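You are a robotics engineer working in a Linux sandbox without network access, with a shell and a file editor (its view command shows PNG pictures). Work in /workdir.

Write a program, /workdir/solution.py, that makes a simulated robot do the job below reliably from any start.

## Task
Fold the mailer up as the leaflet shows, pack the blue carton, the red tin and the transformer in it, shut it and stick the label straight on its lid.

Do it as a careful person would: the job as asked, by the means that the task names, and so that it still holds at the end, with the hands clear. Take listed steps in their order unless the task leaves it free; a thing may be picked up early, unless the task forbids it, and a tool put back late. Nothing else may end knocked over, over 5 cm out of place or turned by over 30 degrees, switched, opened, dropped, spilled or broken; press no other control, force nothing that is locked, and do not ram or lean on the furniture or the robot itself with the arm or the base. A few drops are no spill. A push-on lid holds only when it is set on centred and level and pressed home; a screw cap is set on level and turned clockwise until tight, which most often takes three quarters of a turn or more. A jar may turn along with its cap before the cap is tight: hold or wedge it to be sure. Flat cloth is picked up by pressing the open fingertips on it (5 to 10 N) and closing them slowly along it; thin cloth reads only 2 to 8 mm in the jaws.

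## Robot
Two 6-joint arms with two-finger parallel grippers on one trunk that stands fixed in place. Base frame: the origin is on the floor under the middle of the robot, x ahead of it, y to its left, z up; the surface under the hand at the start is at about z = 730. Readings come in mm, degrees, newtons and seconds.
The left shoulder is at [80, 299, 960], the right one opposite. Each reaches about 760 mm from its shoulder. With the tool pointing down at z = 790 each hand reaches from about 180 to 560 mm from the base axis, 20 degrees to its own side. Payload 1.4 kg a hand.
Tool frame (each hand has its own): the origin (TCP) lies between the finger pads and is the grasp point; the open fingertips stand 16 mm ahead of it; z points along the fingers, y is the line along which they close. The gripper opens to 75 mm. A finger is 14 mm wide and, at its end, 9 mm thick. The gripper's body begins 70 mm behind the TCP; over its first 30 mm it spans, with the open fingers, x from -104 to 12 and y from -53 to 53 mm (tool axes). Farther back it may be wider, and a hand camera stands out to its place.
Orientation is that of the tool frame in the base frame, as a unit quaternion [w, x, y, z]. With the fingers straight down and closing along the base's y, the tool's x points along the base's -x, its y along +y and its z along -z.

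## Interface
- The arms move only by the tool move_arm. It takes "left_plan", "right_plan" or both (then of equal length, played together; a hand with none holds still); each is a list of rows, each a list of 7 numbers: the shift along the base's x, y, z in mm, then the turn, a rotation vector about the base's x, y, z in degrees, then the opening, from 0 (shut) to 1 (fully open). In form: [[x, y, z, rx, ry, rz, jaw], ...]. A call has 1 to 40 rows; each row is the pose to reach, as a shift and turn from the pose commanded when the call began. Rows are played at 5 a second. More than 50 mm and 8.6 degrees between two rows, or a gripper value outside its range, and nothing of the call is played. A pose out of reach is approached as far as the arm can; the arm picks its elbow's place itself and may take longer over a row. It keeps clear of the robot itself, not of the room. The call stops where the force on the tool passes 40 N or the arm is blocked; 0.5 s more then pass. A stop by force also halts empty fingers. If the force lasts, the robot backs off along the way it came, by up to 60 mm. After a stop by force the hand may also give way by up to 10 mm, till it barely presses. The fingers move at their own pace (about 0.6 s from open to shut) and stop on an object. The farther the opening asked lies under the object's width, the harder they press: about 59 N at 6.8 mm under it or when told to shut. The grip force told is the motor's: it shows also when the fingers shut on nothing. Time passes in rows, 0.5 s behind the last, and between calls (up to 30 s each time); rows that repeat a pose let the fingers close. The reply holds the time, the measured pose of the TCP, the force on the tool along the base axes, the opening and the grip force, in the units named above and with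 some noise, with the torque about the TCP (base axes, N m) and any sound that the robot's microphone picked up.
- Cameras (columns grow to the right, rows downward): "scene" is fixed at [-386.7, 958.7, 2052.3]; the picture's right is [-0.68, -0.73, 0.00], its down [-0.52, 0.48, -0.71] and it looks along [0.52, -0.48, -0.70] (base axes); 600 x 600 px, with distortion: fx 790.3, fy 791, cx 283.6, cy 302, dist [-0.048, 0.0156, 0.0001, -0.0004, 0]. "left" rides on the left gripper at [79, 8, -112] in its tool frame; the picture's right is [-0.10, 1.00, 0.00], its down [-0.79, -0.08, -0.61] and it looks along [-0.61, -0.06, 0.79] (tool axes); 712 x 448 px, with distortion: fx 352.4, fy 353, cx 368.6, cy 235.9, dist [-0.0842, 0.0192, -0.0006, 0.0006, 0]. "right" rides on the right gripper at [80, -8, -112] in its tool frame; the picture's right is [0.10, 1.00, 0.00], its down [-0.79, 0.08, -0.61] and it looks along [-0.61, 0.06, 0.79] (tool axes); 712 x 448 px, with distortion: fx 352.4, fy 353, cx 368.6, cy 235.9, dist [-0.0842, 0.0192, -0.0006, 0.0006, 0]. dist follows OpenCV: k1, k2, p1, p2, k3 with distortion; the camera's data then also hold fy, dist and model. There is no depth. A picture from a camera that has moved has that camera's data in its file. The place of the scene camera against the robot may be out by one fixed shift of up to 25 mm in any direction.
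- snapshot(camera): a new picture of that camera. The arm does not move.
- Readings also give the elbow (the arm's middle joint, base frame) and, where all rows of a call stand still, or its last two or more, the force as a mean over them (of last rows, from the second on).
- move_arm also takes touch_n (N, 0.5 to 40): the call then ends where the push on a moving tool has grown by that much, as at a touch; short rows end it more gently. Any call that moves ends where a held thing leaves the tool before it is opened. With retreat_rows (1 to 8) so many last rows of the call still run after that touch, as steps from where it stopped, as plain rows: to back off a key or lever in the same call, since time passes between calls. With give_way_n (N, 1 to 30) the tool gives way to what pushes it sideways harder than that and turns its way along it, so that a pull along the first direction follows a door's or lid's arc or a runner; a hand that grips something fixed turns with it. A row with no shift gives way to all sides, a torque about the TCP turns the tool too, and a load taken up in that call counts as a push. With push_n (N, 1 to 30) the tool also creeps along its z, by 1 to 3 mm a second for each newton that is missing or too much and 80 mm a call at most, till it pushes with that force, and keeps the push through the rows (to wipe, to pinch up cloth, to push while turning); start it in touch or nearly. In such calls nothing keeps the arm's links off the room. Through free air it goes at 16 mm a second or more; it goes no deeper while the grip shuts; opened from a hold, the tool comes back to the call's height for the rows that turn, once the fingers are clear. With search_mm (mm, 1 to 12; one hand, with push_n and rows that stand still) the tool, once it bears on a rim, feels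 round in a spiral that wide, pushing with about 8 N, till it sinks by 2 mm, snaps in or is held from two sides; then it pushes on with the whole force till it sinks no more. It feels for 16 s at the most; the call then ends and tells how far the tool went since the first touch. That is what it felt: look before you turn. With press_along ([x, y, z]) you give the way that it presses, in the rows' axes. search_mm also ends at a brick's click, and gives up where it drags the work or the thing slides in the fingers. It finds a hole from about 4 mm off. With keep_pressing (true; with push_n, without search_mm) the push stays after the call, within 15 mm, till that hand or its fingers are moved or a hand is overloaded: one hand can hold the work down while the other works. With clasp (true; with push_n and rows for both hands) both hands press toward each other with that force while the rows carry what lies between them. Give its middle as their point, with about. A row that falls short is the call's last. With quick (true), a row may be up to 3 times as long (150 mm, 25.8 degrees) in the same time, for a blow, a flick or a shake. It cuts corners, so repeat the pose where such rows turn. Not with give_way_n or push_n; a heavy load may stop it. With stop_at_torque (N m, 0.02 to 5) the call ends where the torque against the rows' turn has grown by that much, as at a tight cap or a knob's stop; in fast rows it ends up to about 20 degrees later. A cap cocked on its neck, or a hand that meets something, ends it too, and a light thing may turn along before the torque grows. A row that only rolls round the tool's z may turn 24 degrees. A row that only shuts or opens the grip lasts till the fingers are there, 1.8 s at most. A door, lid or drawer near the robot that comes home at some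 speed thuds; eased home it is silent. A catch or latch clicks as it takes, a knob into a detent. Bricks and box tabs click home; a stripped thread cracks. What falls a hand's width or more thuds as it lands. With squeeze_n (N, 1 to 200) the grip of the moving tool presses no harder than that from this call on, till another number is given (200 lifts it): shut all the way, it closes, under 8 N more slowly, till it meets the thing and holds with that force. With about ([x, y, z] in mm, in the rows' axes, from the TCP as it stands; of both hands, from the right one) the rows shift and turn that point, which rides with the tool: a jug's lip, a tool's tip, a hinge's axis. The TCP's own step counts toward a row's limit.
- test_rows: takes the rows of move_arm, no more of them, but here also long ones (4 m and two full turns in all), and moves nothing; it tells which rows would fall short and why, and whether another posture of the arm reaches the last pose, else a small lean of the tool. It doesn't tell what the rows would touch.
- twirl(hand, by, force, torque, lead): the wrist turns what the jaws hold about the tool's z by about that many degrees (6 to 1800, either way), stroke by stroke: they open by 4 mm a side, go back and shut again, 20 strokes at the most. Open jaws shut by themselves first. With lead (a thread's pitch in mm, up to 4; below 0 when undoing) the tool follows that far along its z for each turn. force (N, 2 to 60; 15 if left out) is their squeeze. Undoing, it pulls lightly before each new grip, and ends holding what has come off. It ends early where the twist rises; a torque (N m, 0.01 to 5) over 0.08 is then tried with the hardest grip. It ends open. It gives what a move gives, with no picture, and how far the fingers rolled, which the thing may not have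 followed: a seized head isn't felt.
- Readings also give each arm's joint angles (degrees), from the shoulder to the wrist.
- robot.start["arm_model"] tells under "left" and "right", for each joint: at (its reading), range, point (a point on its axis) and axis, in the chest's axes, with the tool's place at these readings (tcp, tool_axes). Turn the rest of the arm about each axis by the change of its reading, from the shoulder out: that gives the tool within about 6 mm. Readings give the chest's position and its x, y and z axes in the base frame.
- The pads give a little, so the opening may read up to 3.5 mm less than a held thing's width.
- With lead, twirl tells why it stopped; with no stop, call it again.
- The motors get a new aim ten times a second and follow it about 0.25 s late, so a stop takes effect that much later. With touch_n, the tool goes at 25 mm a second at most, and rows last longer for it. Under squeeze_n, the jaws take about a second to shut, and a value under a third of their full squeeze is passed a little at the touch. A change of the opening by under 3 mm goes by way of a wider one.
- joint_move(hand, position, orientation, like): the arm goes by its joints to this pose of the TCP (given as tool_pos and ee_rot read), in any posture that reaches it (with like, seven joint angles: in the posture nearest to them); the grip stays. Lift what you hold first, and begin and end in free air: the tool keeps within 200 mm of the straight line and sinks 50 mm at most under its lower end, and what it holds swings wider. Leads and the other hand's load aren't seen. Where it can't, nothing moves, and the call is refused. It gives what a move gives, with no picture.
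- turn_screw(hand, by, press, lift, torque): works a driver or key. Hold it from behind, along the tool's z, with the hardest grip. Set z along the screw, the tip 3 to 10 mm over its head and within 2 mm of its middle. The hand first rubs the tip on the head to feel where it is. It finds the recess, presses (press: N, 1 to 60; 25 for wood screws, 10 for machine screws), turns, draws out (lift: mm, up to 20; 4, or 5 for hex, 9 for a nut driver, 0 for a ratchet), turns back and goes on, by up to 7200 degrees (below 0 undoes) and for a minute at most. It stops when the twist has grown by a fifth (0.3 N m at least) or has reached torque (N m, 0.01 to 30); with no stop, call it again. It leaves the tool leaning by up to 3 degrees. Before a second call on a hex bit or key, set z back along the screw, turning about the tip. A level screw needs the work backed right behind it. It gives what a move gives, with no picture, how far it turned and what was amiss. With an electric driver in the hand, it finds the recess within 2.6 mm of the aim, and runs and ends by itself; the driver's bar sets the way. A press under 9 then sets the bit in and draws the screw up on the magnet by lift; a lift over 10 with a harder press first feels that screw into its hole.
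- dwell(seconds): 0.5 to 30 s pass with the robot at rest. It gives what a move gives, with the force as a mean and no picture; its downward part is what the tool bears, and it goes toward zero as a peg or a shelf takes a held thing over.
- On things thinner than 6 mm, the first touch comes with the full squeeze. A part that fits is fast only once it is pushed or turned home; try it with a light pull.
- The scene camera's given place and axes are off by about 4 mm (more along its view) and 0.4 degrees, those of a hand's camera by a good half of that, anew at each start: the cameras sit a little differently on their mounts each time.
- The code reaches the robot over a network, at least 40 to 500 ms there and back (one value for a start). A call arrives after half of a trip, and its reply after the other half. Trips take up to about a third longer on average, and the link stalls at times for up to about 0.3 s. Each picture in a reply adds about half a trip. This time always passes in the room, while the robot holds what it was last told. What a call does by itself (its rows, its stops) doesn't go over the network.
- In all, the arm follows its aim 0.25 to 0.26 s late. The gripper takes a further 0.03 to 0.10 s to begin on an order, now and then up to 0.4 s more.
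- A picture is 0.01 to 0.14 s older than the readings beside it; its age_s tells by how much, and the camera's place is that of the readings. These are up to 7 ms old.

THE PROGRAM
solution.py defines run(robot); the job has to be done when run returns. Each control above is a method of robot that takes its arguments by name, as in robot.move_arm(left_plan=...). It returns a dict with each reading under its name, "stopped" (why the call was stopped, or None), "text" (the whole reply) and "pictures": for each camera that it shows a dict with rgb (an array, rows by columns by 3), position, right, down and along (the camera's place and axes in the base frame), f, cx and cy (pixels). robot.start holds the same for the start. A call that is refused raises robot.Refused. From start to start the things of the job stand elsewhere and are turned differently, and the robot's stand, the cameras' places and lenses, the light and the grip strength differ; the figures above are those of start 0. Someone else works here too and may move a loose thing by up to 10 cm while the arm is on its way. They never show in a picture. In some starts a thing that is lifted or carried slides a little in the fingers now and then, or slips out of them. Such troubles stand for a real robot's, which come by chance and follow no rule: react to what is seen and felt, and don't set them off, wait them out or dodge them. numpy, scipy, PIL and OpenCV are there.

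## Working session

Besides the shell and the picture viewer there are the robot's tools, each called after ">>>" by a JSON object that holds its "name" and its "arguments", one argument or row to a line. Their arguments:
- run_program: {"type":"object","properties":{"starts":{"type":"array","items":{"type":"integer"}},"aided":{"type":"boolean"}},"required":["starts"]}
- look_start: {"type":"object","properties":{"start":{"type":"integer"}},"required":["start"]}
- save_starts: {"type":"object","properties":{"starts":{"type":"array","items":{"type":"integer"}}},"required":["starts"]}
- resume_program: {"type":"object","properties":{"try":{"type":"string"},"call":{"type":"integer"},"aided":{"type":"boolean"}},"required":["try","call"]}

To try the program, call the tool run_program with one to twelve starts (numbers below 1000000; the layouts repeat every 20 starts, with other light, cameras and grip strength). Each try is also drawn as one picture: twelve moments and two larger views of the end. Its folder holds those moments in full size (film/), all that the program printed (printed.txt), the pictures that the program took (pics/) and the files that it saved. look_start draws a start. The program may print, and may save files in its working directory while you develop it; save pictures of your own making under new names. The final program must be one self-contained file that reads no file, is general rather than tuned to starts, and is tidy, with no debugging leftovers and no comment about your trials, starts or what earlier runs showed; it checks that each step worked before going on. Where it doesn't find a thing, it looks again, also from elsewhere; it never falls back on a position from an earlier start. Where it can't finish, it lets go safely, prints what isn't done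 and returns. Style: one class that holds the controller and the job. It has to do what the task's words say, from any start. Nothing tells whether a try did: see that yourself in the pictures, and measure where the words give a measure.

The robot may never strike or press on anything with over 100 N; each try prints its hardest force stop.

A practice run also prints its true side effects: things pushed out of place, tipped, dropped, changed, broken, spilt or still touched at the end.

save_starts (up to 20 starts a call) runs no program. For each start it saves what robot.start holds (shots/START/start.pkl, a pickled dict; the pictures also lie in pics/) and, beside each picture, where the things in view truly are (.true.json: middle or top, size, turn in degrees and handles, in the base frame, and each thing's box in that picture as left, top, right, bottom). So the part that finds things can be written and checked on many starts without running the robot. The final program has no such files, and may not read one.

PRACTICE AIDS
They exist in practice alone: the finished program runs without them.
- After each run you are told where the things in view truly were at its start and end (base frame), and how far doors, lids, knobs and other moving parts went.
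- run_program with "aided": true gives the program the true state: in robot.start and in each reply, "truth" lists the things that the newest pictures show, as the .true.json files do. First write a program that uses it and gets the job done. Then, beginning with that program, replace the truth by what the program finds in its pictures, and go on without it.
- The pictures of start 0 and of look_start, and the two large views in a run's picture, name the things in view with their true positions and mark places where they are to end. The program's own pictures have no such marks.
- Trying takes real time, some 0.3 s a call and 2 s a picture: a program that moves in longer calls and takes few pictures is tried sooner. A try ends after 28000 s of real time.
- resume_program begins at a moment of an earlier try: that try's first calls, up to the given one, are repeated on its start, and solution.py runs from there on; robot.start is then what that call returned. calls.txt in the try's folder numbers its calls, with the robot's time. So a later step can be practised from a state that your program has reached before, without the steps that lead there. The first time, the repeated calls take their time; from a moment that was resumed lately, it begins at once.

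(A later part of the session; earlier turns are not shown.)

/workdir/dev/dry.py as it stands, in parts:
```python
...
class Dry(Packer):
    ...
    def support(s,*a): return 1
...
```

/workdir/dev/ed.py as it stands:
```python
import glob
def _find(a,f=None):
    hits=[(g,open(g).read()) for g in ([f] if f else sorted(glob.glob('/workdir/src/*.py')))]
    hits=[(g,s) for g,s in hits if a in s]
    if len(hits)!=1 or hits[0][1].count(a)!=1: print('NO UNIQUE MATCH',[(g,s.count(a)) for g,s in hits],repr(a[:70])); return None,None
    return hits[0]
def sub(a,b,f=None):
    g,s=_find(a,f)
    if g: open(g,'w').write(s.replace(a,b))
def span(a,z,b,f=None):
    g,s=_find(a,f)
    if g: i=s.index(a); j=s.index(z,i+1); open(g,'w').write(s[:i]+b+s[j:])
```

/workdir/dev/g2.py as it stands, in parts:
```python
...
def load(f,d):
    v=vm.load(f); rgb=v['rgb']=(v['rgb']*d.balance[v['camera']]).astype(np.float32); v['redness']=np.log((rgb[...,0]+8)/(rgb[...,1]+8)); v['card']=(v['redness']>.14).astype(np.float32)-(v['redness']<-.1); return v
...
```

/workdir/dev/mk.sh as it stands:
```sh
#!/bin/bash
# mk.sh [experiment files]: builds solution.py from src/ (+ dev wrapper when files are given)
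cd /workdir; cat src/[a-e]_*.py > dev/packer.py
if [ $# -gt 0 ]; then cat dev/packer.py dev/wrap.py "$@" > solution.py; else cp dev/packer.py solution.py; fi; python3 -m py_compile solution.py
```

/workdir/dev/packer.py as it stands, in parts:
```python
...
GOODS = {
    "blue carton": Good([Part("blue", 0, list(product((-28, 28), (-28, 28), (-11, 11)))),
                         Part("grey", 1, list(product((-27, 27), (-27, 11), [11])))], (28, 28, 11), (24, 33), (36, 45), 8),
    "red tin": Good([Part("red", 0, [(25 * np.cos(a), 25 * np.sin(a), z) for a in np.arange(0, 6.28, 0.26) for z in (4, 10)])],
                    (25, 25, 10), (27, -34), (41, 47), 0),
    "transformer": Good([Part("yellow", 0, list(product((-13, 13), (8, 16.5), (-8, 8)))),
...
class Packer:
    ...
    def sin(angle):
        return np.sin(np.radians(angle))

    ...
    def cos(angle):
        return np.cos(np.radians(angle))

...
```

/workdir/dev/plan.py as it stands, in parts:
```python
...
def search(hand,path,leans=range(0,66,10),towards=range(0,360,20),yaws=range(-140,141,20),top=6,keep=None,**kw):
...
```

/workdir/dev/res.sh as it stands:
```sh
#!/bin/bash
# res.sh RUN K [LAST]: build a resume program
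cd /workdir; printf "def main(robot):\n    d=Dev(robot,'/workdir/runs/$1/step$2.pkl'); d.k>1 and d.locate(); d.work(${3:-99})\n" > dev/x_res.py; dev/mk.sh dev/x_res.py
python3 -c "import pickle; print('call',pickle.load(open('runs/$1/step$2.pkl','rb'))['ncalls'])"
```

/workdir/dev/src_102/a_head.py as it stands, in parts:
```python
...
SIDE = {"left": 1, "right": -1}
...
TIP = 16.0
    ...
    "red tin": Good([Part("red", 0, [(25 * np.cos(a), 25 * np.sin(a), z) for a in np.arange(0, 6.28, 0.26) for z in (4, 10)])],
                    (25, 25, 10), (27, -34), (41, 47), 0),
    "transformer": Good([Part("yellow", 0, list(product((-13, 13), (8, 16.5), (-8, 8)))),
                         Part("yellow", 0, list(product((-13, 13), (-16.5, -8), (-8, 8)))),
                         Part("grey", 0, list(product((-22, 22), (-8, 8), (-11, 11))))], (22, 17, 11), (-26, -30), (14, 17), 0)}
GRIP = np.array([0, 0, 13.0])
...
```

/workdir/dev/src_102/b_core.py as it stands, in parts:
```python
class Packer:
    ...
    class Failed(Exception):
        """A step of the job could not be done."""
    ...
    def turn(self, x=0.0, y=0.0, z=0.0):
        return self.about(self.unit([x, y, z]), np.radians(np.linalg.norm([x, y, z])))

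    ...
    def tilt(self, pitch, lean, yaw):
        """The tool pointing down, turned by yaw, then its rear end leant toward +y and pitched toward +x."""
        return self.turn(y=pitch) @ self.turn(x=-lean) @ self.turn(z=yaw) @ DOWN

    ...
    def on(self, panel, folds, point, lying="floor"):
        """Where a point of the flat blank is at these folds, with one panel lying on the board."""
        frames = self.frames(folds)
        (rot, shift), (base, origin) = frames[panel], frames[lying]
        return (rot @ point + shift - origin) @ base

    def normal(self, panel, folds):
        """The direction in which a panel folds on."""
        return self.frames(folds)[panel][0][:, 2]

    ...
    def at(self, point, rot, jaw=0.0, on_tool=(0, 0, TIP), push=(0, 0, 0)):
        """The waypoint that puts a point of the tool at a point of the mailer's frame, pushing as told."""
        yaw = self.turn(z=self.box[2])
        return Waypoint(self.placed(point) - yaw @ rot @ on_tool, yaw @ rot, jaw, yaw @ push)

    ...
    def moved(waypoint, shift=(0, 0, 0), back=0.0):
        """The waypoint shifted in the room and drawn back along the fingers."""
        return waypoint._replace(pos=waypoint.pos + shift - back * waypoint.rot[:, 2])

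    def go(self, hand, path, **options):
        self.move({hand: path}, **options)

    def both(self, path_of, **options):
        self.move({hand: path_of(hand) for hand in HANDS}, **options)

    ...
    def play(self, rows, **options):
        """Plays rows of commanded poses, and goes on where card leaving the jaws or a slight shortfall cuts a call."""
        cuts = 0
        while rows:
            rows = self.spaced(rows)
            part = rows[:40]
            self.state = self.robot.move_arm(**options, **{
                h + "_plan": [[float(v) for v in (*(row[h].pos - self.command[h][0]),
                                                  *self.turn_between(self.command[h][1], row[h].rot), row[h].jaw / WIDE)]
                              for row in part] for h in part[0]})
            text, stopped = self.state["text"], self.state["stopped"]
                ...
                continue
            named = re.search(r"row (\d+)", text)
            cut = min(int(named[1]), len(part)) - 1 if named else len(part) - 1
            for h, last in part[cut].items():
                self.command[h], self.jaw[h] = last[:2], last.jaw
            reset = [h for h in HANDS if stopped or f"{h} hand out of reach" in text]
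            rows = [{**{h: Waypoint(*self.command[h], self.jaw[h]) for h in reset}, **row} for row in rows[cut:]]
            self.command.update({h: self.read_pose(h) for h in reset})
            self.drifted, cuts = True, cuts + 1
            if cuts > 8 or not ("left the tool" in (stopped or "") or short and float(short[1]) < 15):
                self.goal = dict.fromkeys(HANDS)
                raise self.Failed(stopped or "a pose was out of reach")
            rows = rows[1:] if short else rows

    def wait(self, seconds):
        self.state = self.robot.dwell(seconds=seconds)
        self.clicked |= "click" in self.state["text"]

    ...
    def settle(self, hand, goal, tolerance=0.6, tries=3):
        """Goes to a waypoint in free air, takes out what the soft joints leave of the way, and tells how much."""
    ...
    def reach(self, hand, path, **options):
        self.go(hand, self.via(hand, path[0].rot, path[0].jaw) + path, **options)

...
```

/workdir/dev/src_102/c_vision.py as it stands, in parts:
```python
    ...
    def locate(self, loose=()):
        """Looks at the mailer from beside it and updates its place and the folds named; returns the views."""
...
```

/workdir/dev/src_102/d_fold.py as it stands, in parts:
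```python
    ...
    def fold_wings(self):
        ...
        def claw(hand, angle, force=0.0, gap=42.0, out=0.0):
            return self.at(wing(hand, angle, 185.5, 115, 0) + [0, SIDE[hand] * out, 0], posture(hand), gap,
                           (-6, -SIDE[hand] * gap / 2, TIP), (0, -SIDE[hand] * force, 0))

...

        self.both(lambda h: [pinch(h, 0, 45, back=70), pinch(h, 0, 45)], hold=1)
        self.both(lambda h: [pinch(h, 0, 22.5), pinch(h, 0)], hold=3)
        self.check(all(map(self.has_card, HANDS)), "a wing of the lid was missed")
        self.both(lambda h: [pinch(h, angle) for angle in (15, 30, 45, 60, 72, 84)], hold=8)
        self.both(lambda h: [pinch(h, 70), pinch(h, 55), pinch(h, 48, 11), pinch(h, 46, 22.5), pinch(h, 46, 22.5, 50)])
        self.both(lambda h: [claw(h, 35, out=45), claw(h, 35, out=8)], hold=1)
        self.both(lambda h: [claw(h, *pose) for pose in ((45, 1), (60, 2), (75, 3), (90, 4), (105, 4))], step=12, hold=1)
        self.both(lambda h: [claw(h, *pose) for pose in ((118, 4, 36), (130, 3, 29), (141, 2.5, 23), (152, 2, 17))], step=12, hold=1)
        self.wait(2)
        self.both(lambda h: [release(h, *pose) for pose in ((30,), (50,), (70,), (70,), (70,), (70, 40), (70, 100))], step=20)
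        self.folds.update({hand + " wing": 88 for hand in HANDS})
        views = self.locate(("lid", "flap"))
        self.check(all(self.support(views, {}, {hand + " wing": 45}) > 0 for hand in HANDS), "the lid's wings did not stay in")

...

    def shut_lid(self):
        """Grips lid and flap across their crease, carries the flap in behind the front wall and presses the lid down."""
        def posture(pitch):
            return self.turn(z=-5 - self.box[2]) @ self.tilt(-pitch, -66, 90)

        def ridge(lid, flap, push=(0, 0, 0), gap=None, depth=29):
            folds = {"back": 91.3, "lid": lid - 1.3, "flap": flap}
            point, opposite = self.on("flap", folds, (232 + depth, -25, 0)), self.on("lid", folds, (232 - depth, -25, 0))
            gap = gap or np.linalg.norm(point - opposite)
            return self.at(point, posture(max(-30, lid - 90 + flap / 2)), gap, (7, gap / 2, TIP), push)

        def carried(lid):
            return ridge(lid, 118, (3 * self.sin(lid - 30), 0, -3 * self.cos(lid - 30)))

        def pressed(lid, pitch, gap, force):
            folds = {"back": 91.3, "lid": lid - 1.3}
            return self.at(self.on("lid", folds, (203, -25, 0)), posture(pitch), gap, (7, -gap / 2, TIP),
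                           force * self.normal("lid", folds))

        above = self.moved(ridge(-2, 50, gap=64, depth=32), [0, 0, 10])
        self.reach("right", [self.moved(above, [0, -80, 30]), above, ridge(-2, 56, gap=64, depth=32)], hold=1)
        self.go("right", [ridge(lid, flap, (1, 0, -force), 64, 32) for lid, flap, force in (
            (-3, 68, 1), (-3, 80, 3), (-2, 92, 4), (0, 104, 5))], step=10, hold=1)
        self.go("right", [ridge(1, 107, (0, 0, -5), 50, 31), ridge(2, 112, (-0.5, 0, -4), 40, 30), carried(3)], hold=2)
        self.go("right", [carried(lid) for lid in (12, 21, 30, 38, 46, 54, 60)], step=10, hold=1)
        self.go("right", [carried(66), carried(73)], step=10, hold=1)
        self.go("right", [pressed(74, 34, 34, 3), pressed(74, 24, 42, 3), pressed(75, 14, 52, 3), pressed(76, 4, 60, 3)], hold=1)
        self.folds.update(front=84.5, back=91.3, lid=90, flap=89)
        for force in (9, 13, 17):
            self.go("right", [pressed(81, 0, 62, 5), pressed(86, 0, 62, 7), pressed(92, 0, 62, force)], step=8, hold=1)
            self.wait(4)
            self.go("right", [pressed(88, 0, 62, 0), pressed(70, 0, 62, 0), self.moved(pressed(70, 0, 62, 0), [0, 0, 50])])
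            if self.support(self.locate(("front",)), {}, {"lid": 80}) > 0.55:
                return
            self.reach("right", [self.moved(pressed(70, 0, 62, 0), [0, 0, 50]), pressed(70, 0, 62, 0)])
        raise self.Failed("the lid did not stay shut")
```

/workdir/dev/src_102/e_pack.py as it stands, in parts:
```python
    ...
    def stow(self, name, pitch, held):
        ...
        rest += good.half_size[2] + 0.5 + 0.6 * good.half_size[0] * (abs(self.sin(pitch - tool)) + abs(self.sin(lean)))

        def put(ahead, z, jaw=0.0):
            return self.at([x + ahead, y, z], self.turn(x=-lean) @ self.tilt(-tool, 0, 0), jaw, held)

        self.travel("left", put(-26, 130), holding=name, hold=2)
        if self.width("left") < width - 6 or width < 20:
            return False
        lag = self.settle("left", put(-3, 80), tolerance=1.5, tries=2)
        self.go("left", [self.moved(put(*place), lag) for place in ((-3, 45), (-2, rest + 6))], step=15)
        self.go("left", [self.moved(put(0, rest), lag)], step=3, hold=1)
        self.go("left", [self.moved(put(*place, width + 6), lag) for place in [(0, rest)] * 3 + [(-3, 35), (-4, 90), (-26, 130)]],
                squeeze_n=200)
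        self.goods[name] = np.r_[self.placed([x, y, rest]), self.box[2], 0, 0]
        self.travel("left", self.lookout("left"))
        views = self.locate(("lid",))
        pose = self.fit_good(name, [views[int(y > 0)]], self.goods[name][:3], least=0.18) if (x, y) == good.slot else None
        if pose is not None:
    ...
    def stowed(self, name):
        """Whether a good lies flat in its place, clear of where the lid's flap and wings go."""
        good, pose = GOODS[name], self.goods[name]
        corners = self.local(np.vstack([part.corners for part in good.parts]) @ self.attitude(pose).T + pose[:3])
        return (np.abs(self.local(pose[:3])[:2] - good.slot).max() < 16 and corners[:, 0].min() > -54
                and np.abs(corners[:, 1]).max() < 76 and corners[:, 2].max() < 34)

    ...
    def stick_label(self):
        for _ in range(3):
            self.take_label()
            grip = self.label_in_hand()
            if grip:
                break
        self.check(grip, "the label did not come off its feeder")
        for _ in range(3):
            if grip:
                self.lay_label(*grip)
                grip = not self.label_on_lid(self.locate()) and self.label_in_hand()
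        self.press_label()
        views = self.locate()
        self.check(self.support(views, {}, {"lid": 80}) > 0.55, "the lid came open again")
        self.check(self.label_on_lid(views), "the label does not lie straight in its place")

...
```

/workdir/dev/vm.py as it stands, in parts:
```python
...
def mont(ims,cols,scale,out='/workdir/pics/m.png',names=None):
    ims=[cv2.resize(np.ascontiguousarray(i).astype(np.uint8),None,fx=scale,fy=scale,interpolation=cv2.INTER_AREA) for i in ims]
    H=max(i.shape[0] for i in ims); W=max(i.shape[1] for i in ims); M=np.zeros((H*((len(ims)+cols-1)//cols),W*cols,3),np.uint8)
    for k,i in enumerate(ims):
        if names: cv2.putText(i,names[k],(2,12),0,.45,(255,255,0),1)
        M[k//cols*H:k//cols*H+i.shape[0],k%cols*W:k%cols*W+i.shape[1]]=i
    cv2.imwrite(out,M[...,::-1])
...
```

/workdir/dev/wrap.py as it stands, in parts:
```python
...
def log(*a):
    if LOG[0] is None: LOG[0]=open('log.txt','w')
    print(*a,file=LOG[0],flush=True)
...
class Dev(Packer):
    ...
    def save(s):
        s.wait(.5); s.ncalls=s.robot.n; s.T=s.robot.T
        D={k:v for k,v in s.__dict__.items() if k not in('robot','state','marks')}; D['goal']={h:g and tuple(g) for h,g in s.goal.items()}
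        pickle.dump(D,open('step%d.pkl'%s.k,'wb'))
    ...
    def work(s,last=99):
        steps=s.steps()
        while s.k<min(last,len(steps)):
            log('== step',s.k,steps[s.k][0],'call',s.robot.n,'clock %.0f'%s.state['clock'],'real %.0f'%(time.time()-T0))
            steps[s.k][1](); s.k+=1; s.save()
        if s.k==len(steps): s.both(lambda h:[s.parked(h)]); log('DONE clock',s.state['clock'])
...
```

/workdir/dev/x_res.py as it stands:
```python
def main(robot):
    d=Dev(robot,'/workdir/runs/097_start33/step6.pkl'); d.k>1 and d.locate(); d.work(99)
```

```bash
cd /workdir; cat > dev/g5.py <<'EOF'
import sys,glob,pickle,numpy as np
sys.path.insert(0,'/workdir/dev')
from packer import *
for r in sorted(sum((glob.glob('/workdir/runs/%s'%a) for a in sys.argv[1:]),[])):
    try: D=pickle.load(open(r+'/step7.pkl','rb'))
    except Exception: continue
    T=D['T']; m=T['mailer']; a=np.radians(m['yaw']+90); R=np.array([[np.cos(a),-np.sin(a)],[np.sin(a),np.cos(a)]]); o=r[-11:]+' y%d'%(m['yaw']+90)
    for n in GOODS:
        t=T[n]; p=(np.array(t['centre'][:2])-m['centre'][:2])@R; e=(D['goods'][n][:2]-D['offs'][:2]-t['centre'][:2])@R
        o+='  %s (%3.0f,%3.0f) yaw %4.0f est.err(%2.0f,%2.0f)'%(n[:3],*p,(t['yaw']-m['yaw']-90+90)%180-90,*e)
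    print(o)
EOF
python3 dev/g5.py '097_*' '102_*'; sed -n '/== step 5/,$p' runs/102_start36/log.txt | grep -v "look l\|look r" | cut -c1-170
```

```text
097_start20 y0  blu ( 25, 35) yaw  -90 est.err(-2,-3)  red ( 26,-35) yaw    6 est.err( 1,-0)  tra (-30,-31) yaw  -89 est.err( 2, 0)
097_start24 y3  blu ( 26, 36) yaw   -2 est.err(-2,-4)  red ( 27,-36) yaw   16 est.err( 0, 1)  tra (-28,-32) yaw  -89 est.err( 1,-0)
097_start25 y1  blu ( 29, 37) yaw  -87 est.err(-1,-2)  red ( 28,-36) yaw  -73 est.err( 1, 0)  tra (-33,-31) yaw  -90 est.err( 2,-1)
097_start27 y1  blu ( 25, 36) yaw  -90 est.err( 1,-4)  red ( 27,-35) yaw  -15 est.err( 2, 0)  tra (-30,-30) yaw    0 est.err( 1,-0)
097_start31 y2  blu ( 23, 34) yaw  -89 est.err( 1,-3)  red ( 24,-34) yaw   44 est.err( 2,-0)  tra (-30,-31) yaw    0 est.err( 2,-0)
097_start39 y2  blu ( 27, 34) yaw   88 est.err(-5,-2)  red ( 31,-37) yaw  -32 est.err( 2, 1)  tra (-31,-35) yaw  -90 est.err( 2, 1)
102_start20 y2  blu ( 24, 36) yaw  -90 est.err(-5,-6)  red ( 26,-35) yaw   -7 est.err(-1,-2)  tra (-29,-31) yaw  -90 est.err(-2,-4)
102_start21 y2  blu ( 29, 40) yaw   89 est.err(-9,-4)  red ( 27,-36) yaw  -80 est.err(-1, 0)  tra (-33,-28) yaw    0 est.err( 1, 0)
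102_start22 y4  blu ( 20, 37) yaw    7 est.err( 3,-5)  red ( 30,-36) yaw   29 est.err( 0,-3)  tra (-28,-31) yaw   88 est.err(-1,-5)
102_start23 y3  blu ( 24, 35) yaw   89 est.err( 0,-2)  red ( 24,-35) yaw  -16 est.err(-1,-2)  tra (-31,-31) yaw  -90 est.err(-0,-5)
102_start26 y2  blu ( 22, 35) yaw  -90 est.err( 1,-0)  red ( 22,-36) yaw  -88 est.err(-1,-0)  tra (-31,-29) yaw   -1 est.err(-1,-4)
102_start27 y1  blu ( 24, 37) yaw  -90 est.err(-2,-4)  red ( 25,-36) yaw    3 est.err(-0, 0)  tra (-28,-32) yaw    0 est.err(-1,-3)
102_start30 y4  blu ( 26, 39) yaw  -81 est.err( 2,-4)  red ( 28,-36) yaw   86 est.err( 2,-1)  tra (-30,-29) yaw    0 est.err( 2,-2)
102_start31 y2  blu ( 25, 40) yaw  -90 est.err(-1,-5)  red ( 20,-36) yaw  -82 est.err( 2,-0)  tra (-30,-31) yaw    0 est.err( 0,-2)
102_start33 y4  blu ( 25, 35) yaw    0 est.err(-1,-5)  red ( 27,-36) yaw  -29 est.err(-1,-0)  tra (-27,-33) yaw  -89 est.err(-1,-3)
102_start34 y0  blu ( 25, 40) yaw    2 est.err(-2,-5)  red ( 29,-37) yaw   -6 est.err(-1, 1)  tra (-30,-30) yaw    0 est.err( 0,-0)
102_start38 y3  blu ( 25, 39) yaw   -9 est.err(-0,-6)  red ( 28,-35) yaw   70 est.err(-1,-1)  tra (-28,-31) yaw  -89 est.err(-1,-5)
== step 5 the left wall call 216 clock 440 real 703
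#217 hold_down:8 r e(1,3,1) F(-1,-0,21) w0.3
#218 fold_ear:15 M(353,54,742) y0 t0 l e(-1,1,-2) F(2,1,0) w49.9
#219 fold_ear:17 B=86 eBL=165 l e(-3,-2,0) F(-3,1,1) w0.3
#220 fold_ear:21 l e(2,-1,1) F(-0,-0,-2) w0.3
#221 secure_ear:5 l e(-0,-1,0) F(1,1,-1) w74.8
  support 0.75 against {'left back ear': 5}
#225 fold_ear:15 l e(1,1,-2) F(-1,1,2) w33.7
#226 fold_ear:17 eFL=163 eBL=94.9 l e(4,-0,-0) F(0,1,1) w0.0
#227 fold_ear:21 eFL=93.4 l e(1,-1,1) F(0,-1,-2) w0.0
#228 secure_ear:5 l e(-0,-1,1) F(-0,-1,0) w75.3
  support 0.74 against {'left front ear': 5}
#232 crease_side:15 l e(-1,-2,-1) F(0,0,1) w0.1
#233 feel_board:2 l e(1,-3,-1) F(0,0,0) w0.1
#234 feel_board:4 l e(0,-3,-1) F(-1,1,6) w0.1
#235 crease_side:17 oL=7.2 tL=6.4 iL=5.9 l e(0,1,2) F(0,5,-0) w0.1
#236 crease_side:21 tL=0.9 iL=1 l e(1,-1,-2) F(-4,-1,12) w0.1
#237 crease_side:22 tL=48.7 iL=15.6 l e(0,1,1) F(-0,3,0) w0.1
#238 crease_side:23 tL=23.2 iL=3.6 l e(0,-1,-1) F(0,0,1) w0.1
#239 raise_side:7 oL=0.9 l e(0,1,-1) F(0,1,0) w0.1
#240 raise_side:8 oL=84.3 tL=45.7 iL=11.6 l e(2,-2,-0) F(0,1,3) w17.7
  support 0.97 against {'left outer': 10, 'left top': 20, 'left inner': 5}
   ! #247 stopped in row 4 (left hand): the force on the tool passed its limit at 45 N (the readings are from after the stop)
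#247 fold_left_side:5 F=89.8 eFL=97.9 oL=89.1 tL=94.4 iL=6.9 l e(0,0,0) F(-2,0,4) w53.7
FAILED Failed('stopped in row 4 (left hand): the force on the tool passed its limit at 45 N (the readings are from after the stop); the commanded pose is now the measured
real 869 s
```

```bash
cd /workdir; ls runs/102_start36/pics | tail -8; ls runs/102_start36/film; grep -n "^24[5-9]\|^250" runs/102_start36/calls.txt | cut -c1-260; for s in 20 22 23 27 30 31 34 38; do grep -h "fold_left_side:5" runs/102_start$s/log.txt; done; cat dev/vm.py | head -30
```

```text
289_right.json
289_right.png
291_scene.json
291_scene.png
292_left.json
292_left.png
293_right.json
293_right.png
00_0s.png
01_23s.png
02_48s.png
03_79s.png
04_106s.png
05_143s.png
06_192s.png
07_242s.png
08_305s.png
09_379s.png
10_476s.png
11_543s.png
245:245 539.4 s dwell
246:246 539.6 s snapshot
247:247 541.7 s move_arm
248:248 542.1 s snapshot
249:249 542.5 s snapshot
250:250 543.0 s snapshot
#218 fold_left_side:5 oL=90.5 tL=72.8 iL=13.4 l e(1,0,1) F(0,2,4) w54.3
#249 fold_left_side:5 oL=90.2 tL=69.2 iL=13.7 l e(2,1,-2) F(0,0,3) w54.3
#229 fold_left_side:5 oL=90.4 tL=71.3 iL=13.1 l e(2,1,-1) F(0,-0,3) w54.3
#248 fold_left_side:5 oL=90.1 tL=70.6 iL=13.4 l e(2,1,-1) F(1,0,4) w54.3
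#249 fold_left_side:5 oL=90.6 tL=72.2 iL=13 l e(2,-0,-0) F(-1,-1,4) w54.3
#248 fold_left_side:5 oL=90.2 tL=71.2 iL=13.3 l e(1,1,-1) F(1,1,2) w54.2
#228 fold_left_side:5 oL=88.5 tL=73.7 iL=13 l e(3,0,-0) F(2,1,2) w54.3
#233 fold_left_side:5 oL=89.7 tL=70.1 iL=13.4 l e(1,1,-2) F(1,1,2) w54.3
import sys,pickle,numpy as np,cv2
def load(f):
    v=pickle.load(open(f,'rb')); rgb=v['rgb']=v['rgb'].astype(np.float32)
    v['redness']=np.log((rgb[...,0]+8)/(rgb[...,1]+8)); v['warmth']=rgb[...,0]-.5*(rgb[...,1]+rgb[...,2]); v['card']=(v['redness']>.15).astype(np.float32)-(v['redness']<-.1); return v
def mont(ims,cols,scale,out='/workdir/pics/m.png',names=None):
    ims=[cv2.resize(np.ascontiguousarray(i).astype(np.uint8),None,fx=scale,fy=scale,interpolation=cv2.INTER_AREA) for i in ims]
    H=max(i.shape[0] for i in ims); W=max(i.shape[1] for i in ims); M=np.zeros((H*((len(ims)+cols-1)//cols),W*cols,3),np.uint8)
    for k,i in enumerate(ims):
        if names: cv2.putText(i,names[k],(2,12),0,.45,(255,255,0),1)
        M[k//cols*H:k//cols*H+i.shape[0],k%cols*W:k%cols*W+i.shape[1]]=i
    cv2.imwrite(out,M[...,::-1])
if __name__=='__main__':
    fs=sys.argv[3:]; mont([load(f)['rgb'] for f in fs],int(sys.argv[1]),float(sys.argv[2]),names=[f.split('/')[-3][4:]+' '+f.split('/')[-1][:-4] for f in fs])
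```

```bash
cd /workdir; ls runs/102_start36/pics | tail -22 | tr '\n' ' '; python3 - <<'EOF'
import sys; sys.path.insert(0,'dev')
import vm,cv2
P='runs/102_start36/pics/'
import glob
fs=sorted(glob.glob(P+'*.png'))[-9:]
print(fs)
ims=[cv2.imread(f)[...,::-1] for f in fs]
sel=[i for i,f in enumerate(fs)]
out=[]
for f,i in zip(fs,ims):
    if 'scene' in f: i=cv2.resize(i[170:370,140:460],None,fx=2.2,fy=2.2,interpolation=cv2.INTER_CUBIC)
    out.append(i)
vm.mont([out[k] for k in (1,2,-3,-2,-1,4)],2,.8,names=[fs[k][-14:] for k in (1,2,-3,-2,-1,4)])
EOF
```

```text
263_left.json 263_left.png 265_left.json 265_left.png 271_left.json 271_left.png 273_left.json 273_left.png 284_left.json 284_left.png 286_left.json 286_left.png 287_right.json 287_right.png 289_right.json 289_right.png 291_scene.json 291_scene.png 292_left.json 292_left.png 293_right.json 293_right.png ['runs/102_start36/pics/271_left.png', 'runs/102_start36/pics/273_left.png', 'runs/102_start36/pics/284_left.png', 'runs/102_start36/pics/286_left.png', 'runs/102_start36/pics/287_right.png', 'runs/102_start36/pics/289_right.png', 'runs/102_start36/pics/291_scene.png', 'runs/102_start36/pics/292_left.png', 'runs/102_start36/pics/293_right.png']
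```

View /workdir/pics/m.png

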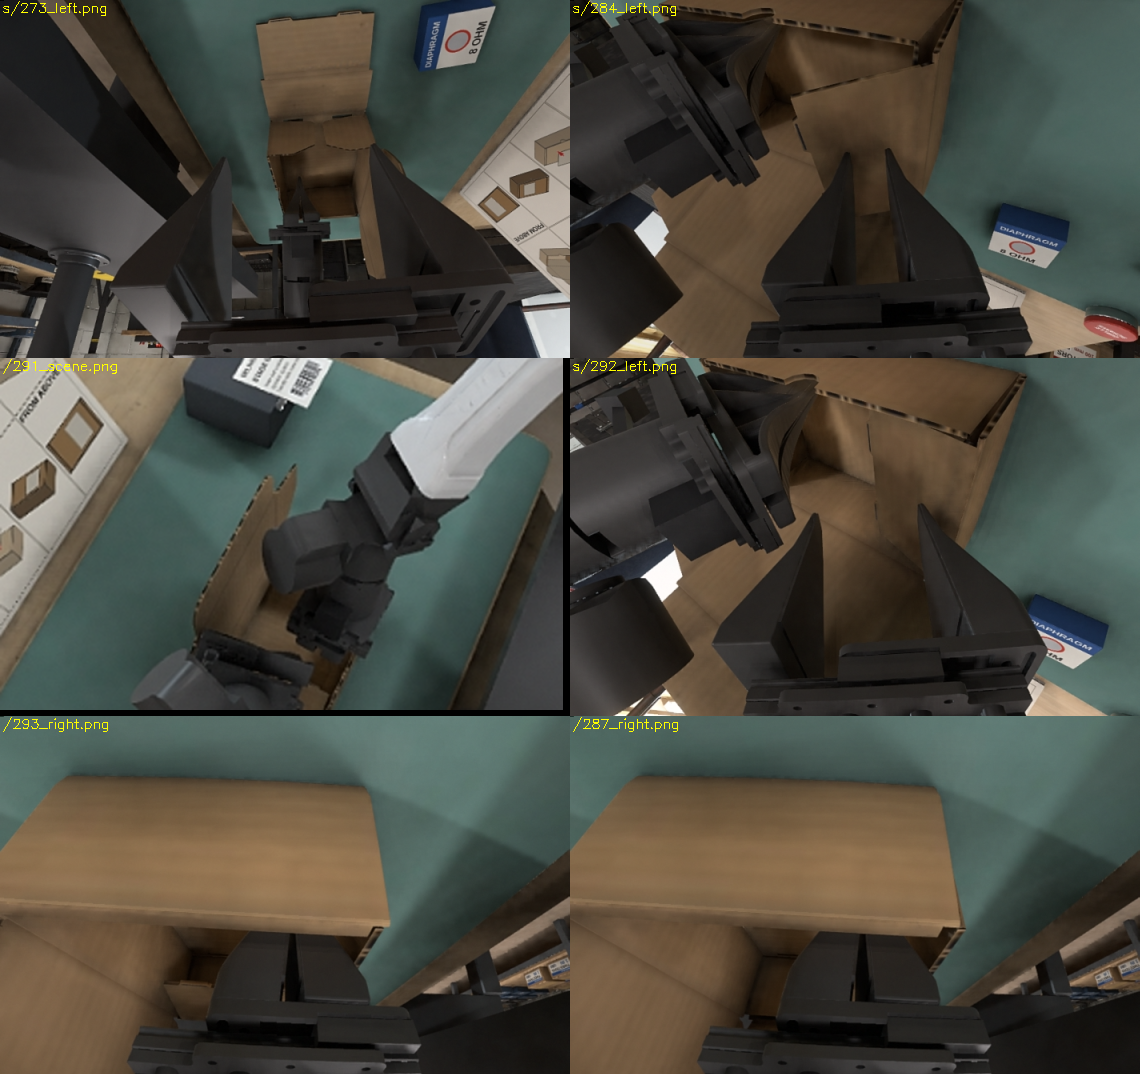

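```bash
cd /workdir; for r in runs/097_start{20,24,25,31,39} runs/102_start*; do grep -q "step 9" $r/log.txt || continue; python3 - $r <<'EOF'
import sys,pickle,re
sys.path.insert(0,'dev')
r=sys.argv[1]; D=pickle.load(open(r+'/step9.pkl','rb')); T=D['T']
g=lambda n:T['mailer '+n]['now']
L=open(r+'/log.txt').read(); l=re.search(r'shut_lid:24.*',L)[0]
try: E=pickle.load(open(r+'/step11.pkl','rb'))['T']; e='end lid %.1f flap %.1f B %.1f'%tuple(E['mailer '+n]['now'] for n in('lid','tuck flap','back wall'))
except: e=''
print(r[5:],'wL %.1f wR %.1f B %.1f F %.1f lid %.1f flap %.1f iL %.0f tL %.0f iR %.0f tR %.0f yaw %d'%(*[g(n) for n in('left lid wing','right lid wing','back wall','front wall','lid','tuck flap','left inner wall','left wall top','right inner wall','right wall top')],T['mailer']['yaw']+90),re.search(r'e\([^)]*\)',l[l.index(' r e'):])[0],e)
EOF
done; grep -h "fold_wings" runs/102_start2[03]/log.txt | sed -E 's/(blue|red |tran)\([^)]*\) ?//g' | cut -c1-150
```

```text
097_start20 wL 91.2 wR 85.8 B 85.5 F 85.9 lid 1.4 flap 65.8 iL 86 tL 93 iR 92 tR 87 yaw 4 e(1,2,3) 
097_start24 wL 91.2 wR 85.0 B 86.3 F 86.2 lid -1.2 flap 67.5 iL 86 tL 93 iR 91 tR 88 yaw 5 e(1,2,3) end lid 91.0 flap 88.4 B 91.3
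097_start25 wL 90.7 wR 84.6 B 86.8 F 85.2 lid 0.3 flap 76.6 iL 87 tL 92 iR 91 tR 88 yaw 3 e(-3,2,-3) end lid 90.7 flap 88.8 B 91.3
097_start31 wL 88.8 wR 88.8 B 85.8 F 86.1 lid 0.3 flap 75.0 iL 88 tL 92 iR 90 tR 90 yaw 4 e(1,1,2) 
097_start39 wL 90.2 wR 83.2 B 86.2 F 86.3 lid 0.4 flap 66.4 iL 86 tL 94 iR 94 tR 85 yaw 3 e(-6,-2,-8) end lid 91.0 flap 88.5 B 91.3
102_start20 wL 90.8 wR 82.0 B 86.9 F 86.4 lid 1.4 flap 64.8 iL 86 tL 94 iR 91 tR 89 yaw 5 e(-23,-2,-35) end lid 93.6 flap 85.6 B 88.7
102_start21 wL 89.1 wR 87.5 B 87.2 F 86.5 lid 1.5 flap 62.5 iL 85 tL 94 iR 87 tR 92 yaw 2 e(7,1,8) 
102_start22 wL 90.2 wR 89.1 B 86.2 F 85.1 lid 1.6 flap 66.0 iL 87 tL 92 iR 90 tR 89 yaw 4 e(4,1,5) end lid 94.7 flap 84.3 B 87.6
102_start23 wL 92.6 wR 81.8 B 85.9 F 86.2 lid 1.4 flap 62.4 iL 87 tL 93 iR 91 tR 88 yaw 4 e(-23,-2,-32) end lid 93.3 flap 85.8 B 89.0
102_start26 wL 90.2 wR 87.2 B 85.8 F 86.3 lid 1.4 flap 62.3 iL 87 tL 93 iR 88 tR 91 yaw 4 e(6,-0,4) 
102_start27 wL 90.7 wR 87.5 B 86.3 F 86.3 lid 1.3 flap 63.1 iL 86 tL 93 iR 90 tR 90 yaw 2 e(1,1,3) end lid 91.0 flap 88.5 B 91.3
102_start30 wL 88.8 wR 87.4 B 84.6 F 85.4 lid 1.4 flap 60.6 iL 88 tL 91 iR 88 tR 91 yaw 5 e(5,2,6) end lid 96.7 flap 82.1 B 85.6
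102_start31 wL 88.2 wR 88.4 B 86.8 F 86.0 lid 1.4 flap 64.5 iL 88 tL 91 iR 88 tR 91 yaw 3 e(6,1,7) end lid 95.3 flap 83.7 B 87.0
102_start33 wL 89.7 wR 88.9 B 84.7 F 85.8 lid 1.4 flap 65.6 iL 87 tL 92 iR 90 tR 89 yaw 5 e(-2,2,-2) 
102_start34 wL 87.9 wR 87.7 B 85.9 F 85.2 lid 1.4 flap 64.3 iL 87 tL 92 iR 90 tR 90 yaw 2 e(5,0,4) end lid 93.7 flap 85.4 B 88.6
102_start38 wL 88.8 wR 89.4 B 85.6 F 85.8 lid 0.4 flap 66.3 iL 87 tL 92 iR 88 tR 92 yaw 4 e(-0,1,1) end lid 91.0 flap 88.5 B 91.3
#359 fold_wings:20 l e(1,1,1) F(2,1,0) w44.9 r e(1,1,-0) F(-3,-2,0) w44.4
#360 fold_wings:21 M(383,165,743) y2 t0 lid=2.3 wL=0 l e(2,1,1) F(-0,-1,-1) w1.9 r e(2,1,1) F(-3,-1,-1) w1.6
#361 fold_wings:23 M(384,166,744) y3 t1 wL=83.2 wR=84.2 l e(1,-2,2) F(0,0,-1) w1.9 r e(2,0,1) F(-2,-4,-1) w1.6
#362 fold_wings:24 M(384,166,742) y3 t0 wL=43.8 wR=44.4 l e(-1,-1,1) F(-1,-0,-1) w22.7 r e(-2,-0,0) F(3,3,0) w22.6
#363 fold_wings:25 wL=48.9 l e(0,-2,1) F(2,1,-1) w41.5 r e(2,0,-1) F(-3,-1,-0) w41.5
#364 fold_wings:26 M(382,166,742) y4 t0 wL=126 wR=108 l e(0,1,1) F(2,4,-0) w41.5 r e(1,-5,-5) F(-5,-5,0) w41.5
#365 fold_wings:27 M(384,173,743) y5 t0 wL=159 wR=145 l e(1,-2,-2) F(-0,6,2) w17.4 r e(-3,-0,-5) F(-2,-6,1) w16.8
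#366 fold_wings:28 M(385,173,743) y5 t0
#367 fold_wings:29 M(385,173,742) y4 t0 flap=1.4 wL=90.9 wR=82 l e(0,2,-1) F(-3,-1,-1) w69.5 r e(-2,0,0) F(3,2,0) w69.7
#343 fold_wings:20 l e(-1,1,-3) F(1,-1,0) w45.0 r e(1,-2,-2) F(-2,-1,0) w44.4
#344 fold_wings:21 M(429,47,742) y3 t0 lid=3.3 wL=0.6 wR=-0.9 l e(1,0,-2) F(-3,0,0) w1.9 r e(2,-1,-2) F(-3,1,2) w2.0
#345 fold_wings:23 M(430,48,743) y3 t0 wL=83.2 wR=82.7 l e(0,-1,-0) F(-2,2,-1) w1.9 r e(0,-2,-1) F(-1,-2,0) w2.0
#346 fold_wings:24 M(430,48,742) y3 t0 wL=43.9 wR=43.6 l e(-1,-1,1) F(-0,-0,-2) w22.9 r e(-1,-1,1) F(4,1,-0) w22.9
#347 fold_wings:25 lid=1.2 wL=53.7 wR=45.8 l e(2,-2,1) F(-0,1,0) w41.8 r e(2,-1,-2) F(0,-0,1) w42.2
#348 fold_wings:26 M(428,50,742) y4 t0 wL=125 wR=108 l e(2,4,-1) F(0,2,-1) w41.8 r e(0,-4,-4) F(3,-2,0) w42.2
#349 fold_wings:27 M(431,58,743) y3 t0 lid=4.4 wL=164 wR=147 l e(-1,-1,-3) F(-1,6,2) w14.6 r e(-1,-1,-3) F(-1,-2,1) w17.4
#350 fold_wings:28 flap=1.9 wL=162 wR=146
#351 fold_wings:29 M(432,58,742) y3 t0 wL=92.6 wR=81.8 l e(0,-0,3) F(-1,-0,-1) w69.8 r e(0,0,2) F(-1,1,-3) w70.6
```

```bash
cd /workdir; for r in runs/097_start{20,24,25,27,31,39} runs/102_start*; do grep -q "step 8" $r/log.txt || continue; echo "${r:5} $(grep -h 'fold_wings:2[5679]' $r/log.txt | sed -E 's/(blue|red |tran)\([^)]*\) ?//g; s/^#[0-9]+ fold_wings:[0-9]+//; s/M\([0-9]+,([0-9]+),[0-9]+\) y[-0-9]+ t[0-9]+/Y\1/; s/ F\([^)]*\)//g; s/ w[0-9.]+//g; s/ (lid|flap|B|F|t[LR]|i[LR])=[-0-9.]+//g; s/ ([lr]) e/ \1/g' | tr '\n' '|')"; done
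```

```text
097_start20  wL=52.2 l(1,-2,2) r(1,0,-1)| Y170 wL=125 wR=105 l(1,4,-0) r(1,-3,-5)| Y171 wL=159 wR=150 l(2,1,-1) r(-0,1,-3)| wL=91.3 wR=85.8 l(-0,2,2) r(-2,0,1)|
097_start24  wL=51 l(-0,-1,2) r(1,1,-1)| Y161 wL=124 wR=105 l(1,4,-1) r(1,-4,-5)| Y163 wL=160 wR=149 l(1,1,-0) r(-3,0,-3)| Y163 wL=91.3 wR=85 l(0,1,0) r(-0,1,2)|
097_start25  wL=50.8 l(0,-2,1) r(1,1,-1)| Y162 wL=124 wR=105 l(0,2,-2) r(1,-6,-5)| wL=158 wR=150 l(-0,1,-1) r(-1,-1,-3)| Y162 wL=90.8 wR=84.7 l(-1,1,-0) r(-2,-1,1)|
097_start27  wL=52.1 wR=48 l(2,-0,-1) r(1,1,-2)| Y64 wL=120 wR=112 l(2,4,-3) r(0,-3,-3)| Y66 wL=158 wR=154 l(1,1,-2) r(1,0,-1)| wL=89.4 wR=87.1 l(0,-0,0) r(-0,1,1)|
097_start31  wL=52.1 wR=51.6 l(2,0,0) r(1,-0,-1)| Y42 wL=120 wR=115 l(2,5,-2) r(1,-5,-4)| Y43 wL=156 wR=156 l(1,1,-2) r(-1,-0,-2)| wL=88.9 wR=88.9 l(0,-1,1) r(-1,1,2)|
097_start39  wL=52.2 l(1,-2,1) r(2,-1,-3)| wL=126 wR=102 l(2,5,1) r(3,-3,-5)| Y170 wL=159 wR=147 l(1,0,-0) r(-1,1,-3)| wL=90.3 wR=83.2 l(-2,-0,-0) r(-3,-1,0)|
102_start20  wL=48.9 l(0,-2,1) r(2,0,-1)| Y166 wL=126 wR=108 l(0,1,1) r(1,-5,-5)| Y173 wL=159 wR=145 l(1,-2,-2) r(-3,-0,-5)| Y173 wL=90.9 wR=82 l(0,2,-1) r(-2,0,0)|
102_start21  wL=50.2 wR=44.7 l(-1,0,1) r(2,0,-1)| Y119 wL=122 wR=112 l(0,2,-0) r(3,-5,-4)| wL=156 wR=156 l(1,1,0) r(0,-1,-2)| wL=89.1 wR=87.5 l(0,0,0) r(-1,-0,1)|
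102_start22  wL=54.9 wR=49.7 l(2,1,1) r(0,0,1)| Y59 wL=123 wR=114 l(3,4,-2) r(1,-6,-3)| Y60 wL=157 wR=156 l(2,2,-1) r(1,-2,-1)| wL=90.2 wR=89.1 l(1,-2,-0) r(0,-0,3)|
102_start23  wL=53.7 wR=45.8 l(2,-2,1) r(2,-1,-2)| Y50 wL=125 wR=108 l(2,4,-1) r(0,-4,-4)| Y58 wL=164 wR=147 l(-1,-1,-3) r(-1,-1,-3)| Y58 wL=92.6 wR=81.8 l(0,-0,3) r(0,0,2)|
102_start26  wL=51.2 wR=49.7 l(1,-1,2) r(2,-0,0)| Y52 wL=125 wR=112 l(2,4,-2) r(1,-5,-3)| Y54 wL=157 wR=154 l(4,-0,-0) r(0,1,-1)| wL=90.2 wR=87.2 l(-1,-0,2) r(1,0,1)|
102_start27  wL=50 wR=47.1 l(-0,-1,1) r(2,1,-0)| Y65 wL=125 wR=112 l(2,3,-1) r(1,-3,-3)| Y67 wL=158 wR=154 l(2,1,-2) r(0,1,-1)| Y67 wL=90.8 wR=87.5 l(1,-1,-1) r(-1,1,2)|
102_start30  wL=50.3 wR=47.7 l(2,-0,-1) r(3,0,-2)| wL=115 wR=111 l(2,6,-4) r(1,-4,-3)| Y46 wL=157 wR=154 l(2,1,-1) r(1,0,-1)| wL=88.8 wR=87.5 l(1,-1,2) r(1,1,2)|
102_start31  wL=49.6 wR=49.2 l(1,-1,1) r(2,1,-1)| wL=116 wR=115 l(1,6,-4) r(1,-4,-4)| wL=155 wR=155 l(-0,1,-2) r(1,0,-1)| wL=88.2 wR=88.4 l(1,-0,2) r(-1,1,2)|
102_start33  wL=55.1 wR=46.3 l(-0,-1,2) r(2,1,-1)| Y108 wL=121 wR=105 l(-0,4,-1) r(2,-4,-4)| Y110 wL=160 wR=157 l(1,1,-1) r(-2,-1,-2)| Y112 wL=89.8 wR=88.9 l(0,1,-1) r(-1,-0,3)|
102_start34  wL=51.6 wR=48.8 l(1,0,-1) r(3,-0,-2)| Y102 wL=114 wR=110 l(2,3,-2) r(1,-5,-5)| Y102 wL=155 wR=155 l(-0,1,-2) r(-2,-1,-2)| wL=87.9 wR=87.8 l(-0,-1,-0) r(-1,1,2)|
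102_start38  wL=49.4 wR=49.7 l(3,-3,-0) r(1,0,-1)| wL=114 wR=112 l(1,4,-3) r(2,-5,-3)| Y56 wL=156 wR=155 l(0,-0,-2) r(0,-0,-1)| Y56 wL=88.9 wR=89.4 l(0,-1,-0) r(-0,1,3)|
```

```bash
cd /workdir/dev; cat > /tmp/e2.py <<'EOF'
import sys; sys.path.insert(0,'/workdir/dev')
from ed import *
span('''    def shut_lid(self):''','''        self.folds.update(front=84.5''','''    def shut_lid(self):
        """Bends the flap on, grips lid and flap across their crease, takes the flap in behind the front wall and presses the lid down."""
        def posture(pitch):
            return self.turn(z=-5 - self.box[2]) @ self.tilt(-pitch, -66, 90)

        def folds(lid, flap=0.0):
            return {"back": 86.5, "lid": lid + 3.5, "flap": flap}

        def ridge(lid, flap, gap, on_flap=0.0, on_lid=0.0):
            shape = folds(lid, flap)
            return self.at(self.on("flap", shape, (271, -25, 0)), posture(max(-30, lid - 90 + flap / 2)), gap, (7, gap / 2, TIP),
                           on_flap * self.normal("flap", shape) + on_lid * self.normal("lid", shape))

        def pressed(lid, pitch, gap, force):
            return self.at(self.on("lid", folds(lid), (193, -25, 0)), posture(pitch), gap, (7, -gap / 2, TIP),
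                           force * self.normal("lid", folds(lid)))

        rest = self.folds["back"] + self.folds["lid"] - 90
        self.reach("right", [self.moved(ridge(rest, 38, 70), [0, -80, 30]), ridge(rest, 38, 70), ridge(rest, 52, 70)], hold=1)
        self.go("right", [ridge(lid, flap, 70, force) for lid, flap, force in (
            (rest + 2, 66, 0.5), (rest + 7, 78, 1.8), (10, 90, 3), (14, 101, 4), (17, 109, 4.7))], step=10, hold=1)
        self.go("right", [ridge(18, 110, 56, 4.5), ridge(19, 111, 45, 3.5, 0.5), ridge(20, 112, 45, 2.5, 1)], hold=2)
        self.go("right", [ridge(lid, 112, 45, 2.5, min(2.5, lid / 18)) for lid in (28, 36, 44, 52, 58)], step=10, hold=1)
        self.go("right", [ridge(lid, 112, 45, 2.5, 2.5) for lid in (63, 68)], step=10, hold=1)
        self.go("right", [pressed(72, 27, 45, 3), pressed(75, 14, 52, 3), pressed(77, 4, 66, 3)], hold=1)
''')
span('''        self.folds.update(front=84.5''','''        raise self.Failed("the lid did not stay shut")''','''        self.folds.update(front=85, back=88, lid=93, flap=86)
        above = [pressed(70, 0, 66, 0), self.moved(pressed(70, 0, 66, 0), [0, 0, 50])]
        for force in (10, 14, 18):
            self.go("right", [pressed(82, 0, 66, 5), pressed(87, 0, 66, 7), pressed(93, 0, 66, force)], step=8, hold=1)
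            self.wait(6)
            self.go("right", [pressed(88, 0, 66, 0)] + above)
            if self.support(self.locate(("front",)), {}, {"lid": 83}) > 0.55:
                return
            self.reach("right", above[::-1])
''')
sub('''{"lid": 80}) > 0.55, "the lid came open again")''','''{"lid": 83}) > 0.55, "the lid came open again")''')
sub('''        self.both(lambda h: [claw(h, *pose) for pose in ((118, 4, 36), (130, 3, 29), (141, 2.5, 23), (152, 2, 17))], step=12, hold=1)''',
'''        self.both(lambda h: [claw(h, *pose) for pose in ((118, 4, 36), (130, 3, 29), (141, 2.5, 23), (152, 2, 15.5 + 1.5 * SIDE[h]))],
                  step=12, hold=1)''')
sub('''(25, 25, 10), (27, -34), (41, 47), 0)''','''(25, 25, 10), (28, -35), (41, 47), 0)''')
sub('''(22, 17, 11), (-26, -30), (14, 17), 0)''','''(22, 17, 11), (-20, -28), (17, 21), 0)''')
sub('''        lag = self.settle("left", put(-3, 80), tolerance=1.5, tries=2)
        self.go("left", [self.moved(put(*place), lag) for place in ((-3, 45), (-2, rest + 6))], step=15)''',
'''        lag = self.settle("left", put(-6, 80), tolerance=1.5, tries=2)
        self.go("left", [self.moved(put(*place), lag) for place in ((-6, 45), (-5, rest + 6))], step=15)''')
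sub('''corners[:, 0].min() > -54''','''corners[:, 0].min() > -51''')
sub('''        """Plays rows of commanded poses, and goes on where card leaving the jaws or a slight shortfall cuts a call."""
        cuts = 0''','''        """Plays rows of commanded poses, and goes on where card leaving the jaws, a slight shortfall or one jolt cuts a call."""
        cuts = 0''')
sub('''            self.drifted, cuts = True, cuts + 1
            if cuts > 8 or not ("left the tool" in (stopped or "") or short and float(short[1]) < 15):
''','''            harmless = "left the tool" in stopped if stopped else float(short[1]) < 15
            self.drifted, cuts = True, cuts + (1 if harmless else 5)
            if cuts > 8 or not (harmless or stopped):
''')
EOF
python3 /tmp/e2.py; cd /workdir; sed -n '/def play/,/def wait/p' src/b_core.py; dev/mk.sh;  K=6:11 LIM="shelf=8,arm=3,board=3,joint=0" timeout 400 python3 dev/dry.py 0c20 13c33 7c27 16c36 18c38 3c23 1c21 6c26 5c25 11c31 2>&1 | tail -40
```

```text
    def play(self, rows, **options):
        """Plays rows of commanded poses, and goes on where card leaving the jaws, a slight shortfall or one jolt cuts a call."""
        cuts = 0
        while rows:
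            rows = self.spaced(rows)
            part = rows[:40]
            self.state = self.robot.move_arm(**options, **{
                h + "_plan": [[float(v) for v in (*(row[h].pos - self.command[h][0]),
                                                  *self.turn_between(self.command[h][1], row[h].rot), row[h].jaw / WIDE)]
                              for row in part] for h in part[0]})
            text, stopped = self.state["text"], self.state["stopped"]
            self.clicked |= "click" in text
            short = re.search(r"short by ([\d.]+) mm", text)
            if not stopped and not short:
                for h, last in part[-1].items():
                    self.command[h], self.jaw[h] = last[:2], last.jaw
                rows = rows[40:]
                continue
            named = re.search(r"row (\d+)", text)
            cut = min(int(named[1]), len(part)) - 1 if named else len(part) - 1
            for h, last in part[cut].items():
                self.command[h], self.jaw[h] = last[:2], last.jaw
            reset = [h for h in HANDS if stopped or f"{h} hand out of reach" in text]
            rows = [{**{h: Waypoint(*self.command[h], self.jaw[h]) for h in reset}, **row} for row in rows[cut:]]
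            self.command.update({h: self.read_pose(h) for h in reset})
            harmless = "left the tool" in stopped if stopped else float(short[1]) < 15
            self.drifted, cuts = True, cuts + (1 if harmless else 5)
            if cuts > 8 or not (harmless or stopped):
                self.goal = dict.fromkeys(HANDS)
                raise self.Failed(stopped or "a pose was out of reach")
            rows = rows[1:] if short else rows

    def wait(self, seconds):
0 blu h31 p36 r10 #0; red h0 p41 r9 #0; tra h-8 p29 r10 #4; peek<see_label#12 r6
7 blu h48 p42 r10 #3; red h-3 p41 r9 #0; tra h20 p41 r10 #19; tra h1 p17 r12 #0
16 blu h7 p36 r9 #0; red h21 p47 r4 #5; travel<stow#7 r11; tra h-27 p17 r11 #0
13 blu h9 p48 r8 #2; red h1 p41 r9 #0; tra h81 p47 r5 #55; tra h1 p17 r12 #0
1 blu h51 p36 r10 #2; red h82 p47 r8 #31; tra h-41 p17 r9 #0
6 blu h83 p36 r10 #4; red h0 p41 r5 #0; tra h31 p17 r7 #0
5 blu h39 p60 r6 #14; blu h1 p36 r7 #0; red h-2 p41 r9 #0; tra h-1 p17 r11 #0
18 blu h81 p42 roll r5 #350; red h2 p41 r9 #0; tra h23 p53 r4 #53; tra h1 p17 r13 #0; peek<see_label#12 r6
11 blu h2 p24 r6 #11; red h0 p47 r8 #1; travel<stow#3 r-1; tra h26 p17 r11 #0
3 blu h-22 p36 r10 #0; red h5 p41 r9 #0; tra h43 p17 r4 #0; peek<see_label#12 r6
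sim time 250
fold_wings:20 l miss  0c20:-11
fold_wings:20 r miss  0c20:-11
```

```bash
cd /workdir; cat > dev/x_multi.py <<'EOF'
import glob
def main(robot):
    for f in sorted(glob.glob('/workdir/runs/1*/step*.pkl'))[::-1]:
        D=pickle.load(open(f,'rb'))
        if np.abs(D['command']['left'][0]-robot.start['left_tool_pos']).max()<25 and abs(D.get('clock',0)-robot.start['clock'])<.6: break
    else: raise RuntimeError('no state')
    log(f); d=Dev(robot,f); d.k>1 and d.locate(); d.work(LAST)
EOF
sed -i "s/s.wait(.5); s.ncalls=s.robot.n; s.T=s.robot.T/s.wait(.5); s.ncalls=s.robot.n; s.T=s.robot.T; s.clock=s.state['clock']/" dev/wrap.py; dev/res.sh 102_start21 7 10
```

```text
call 365
```

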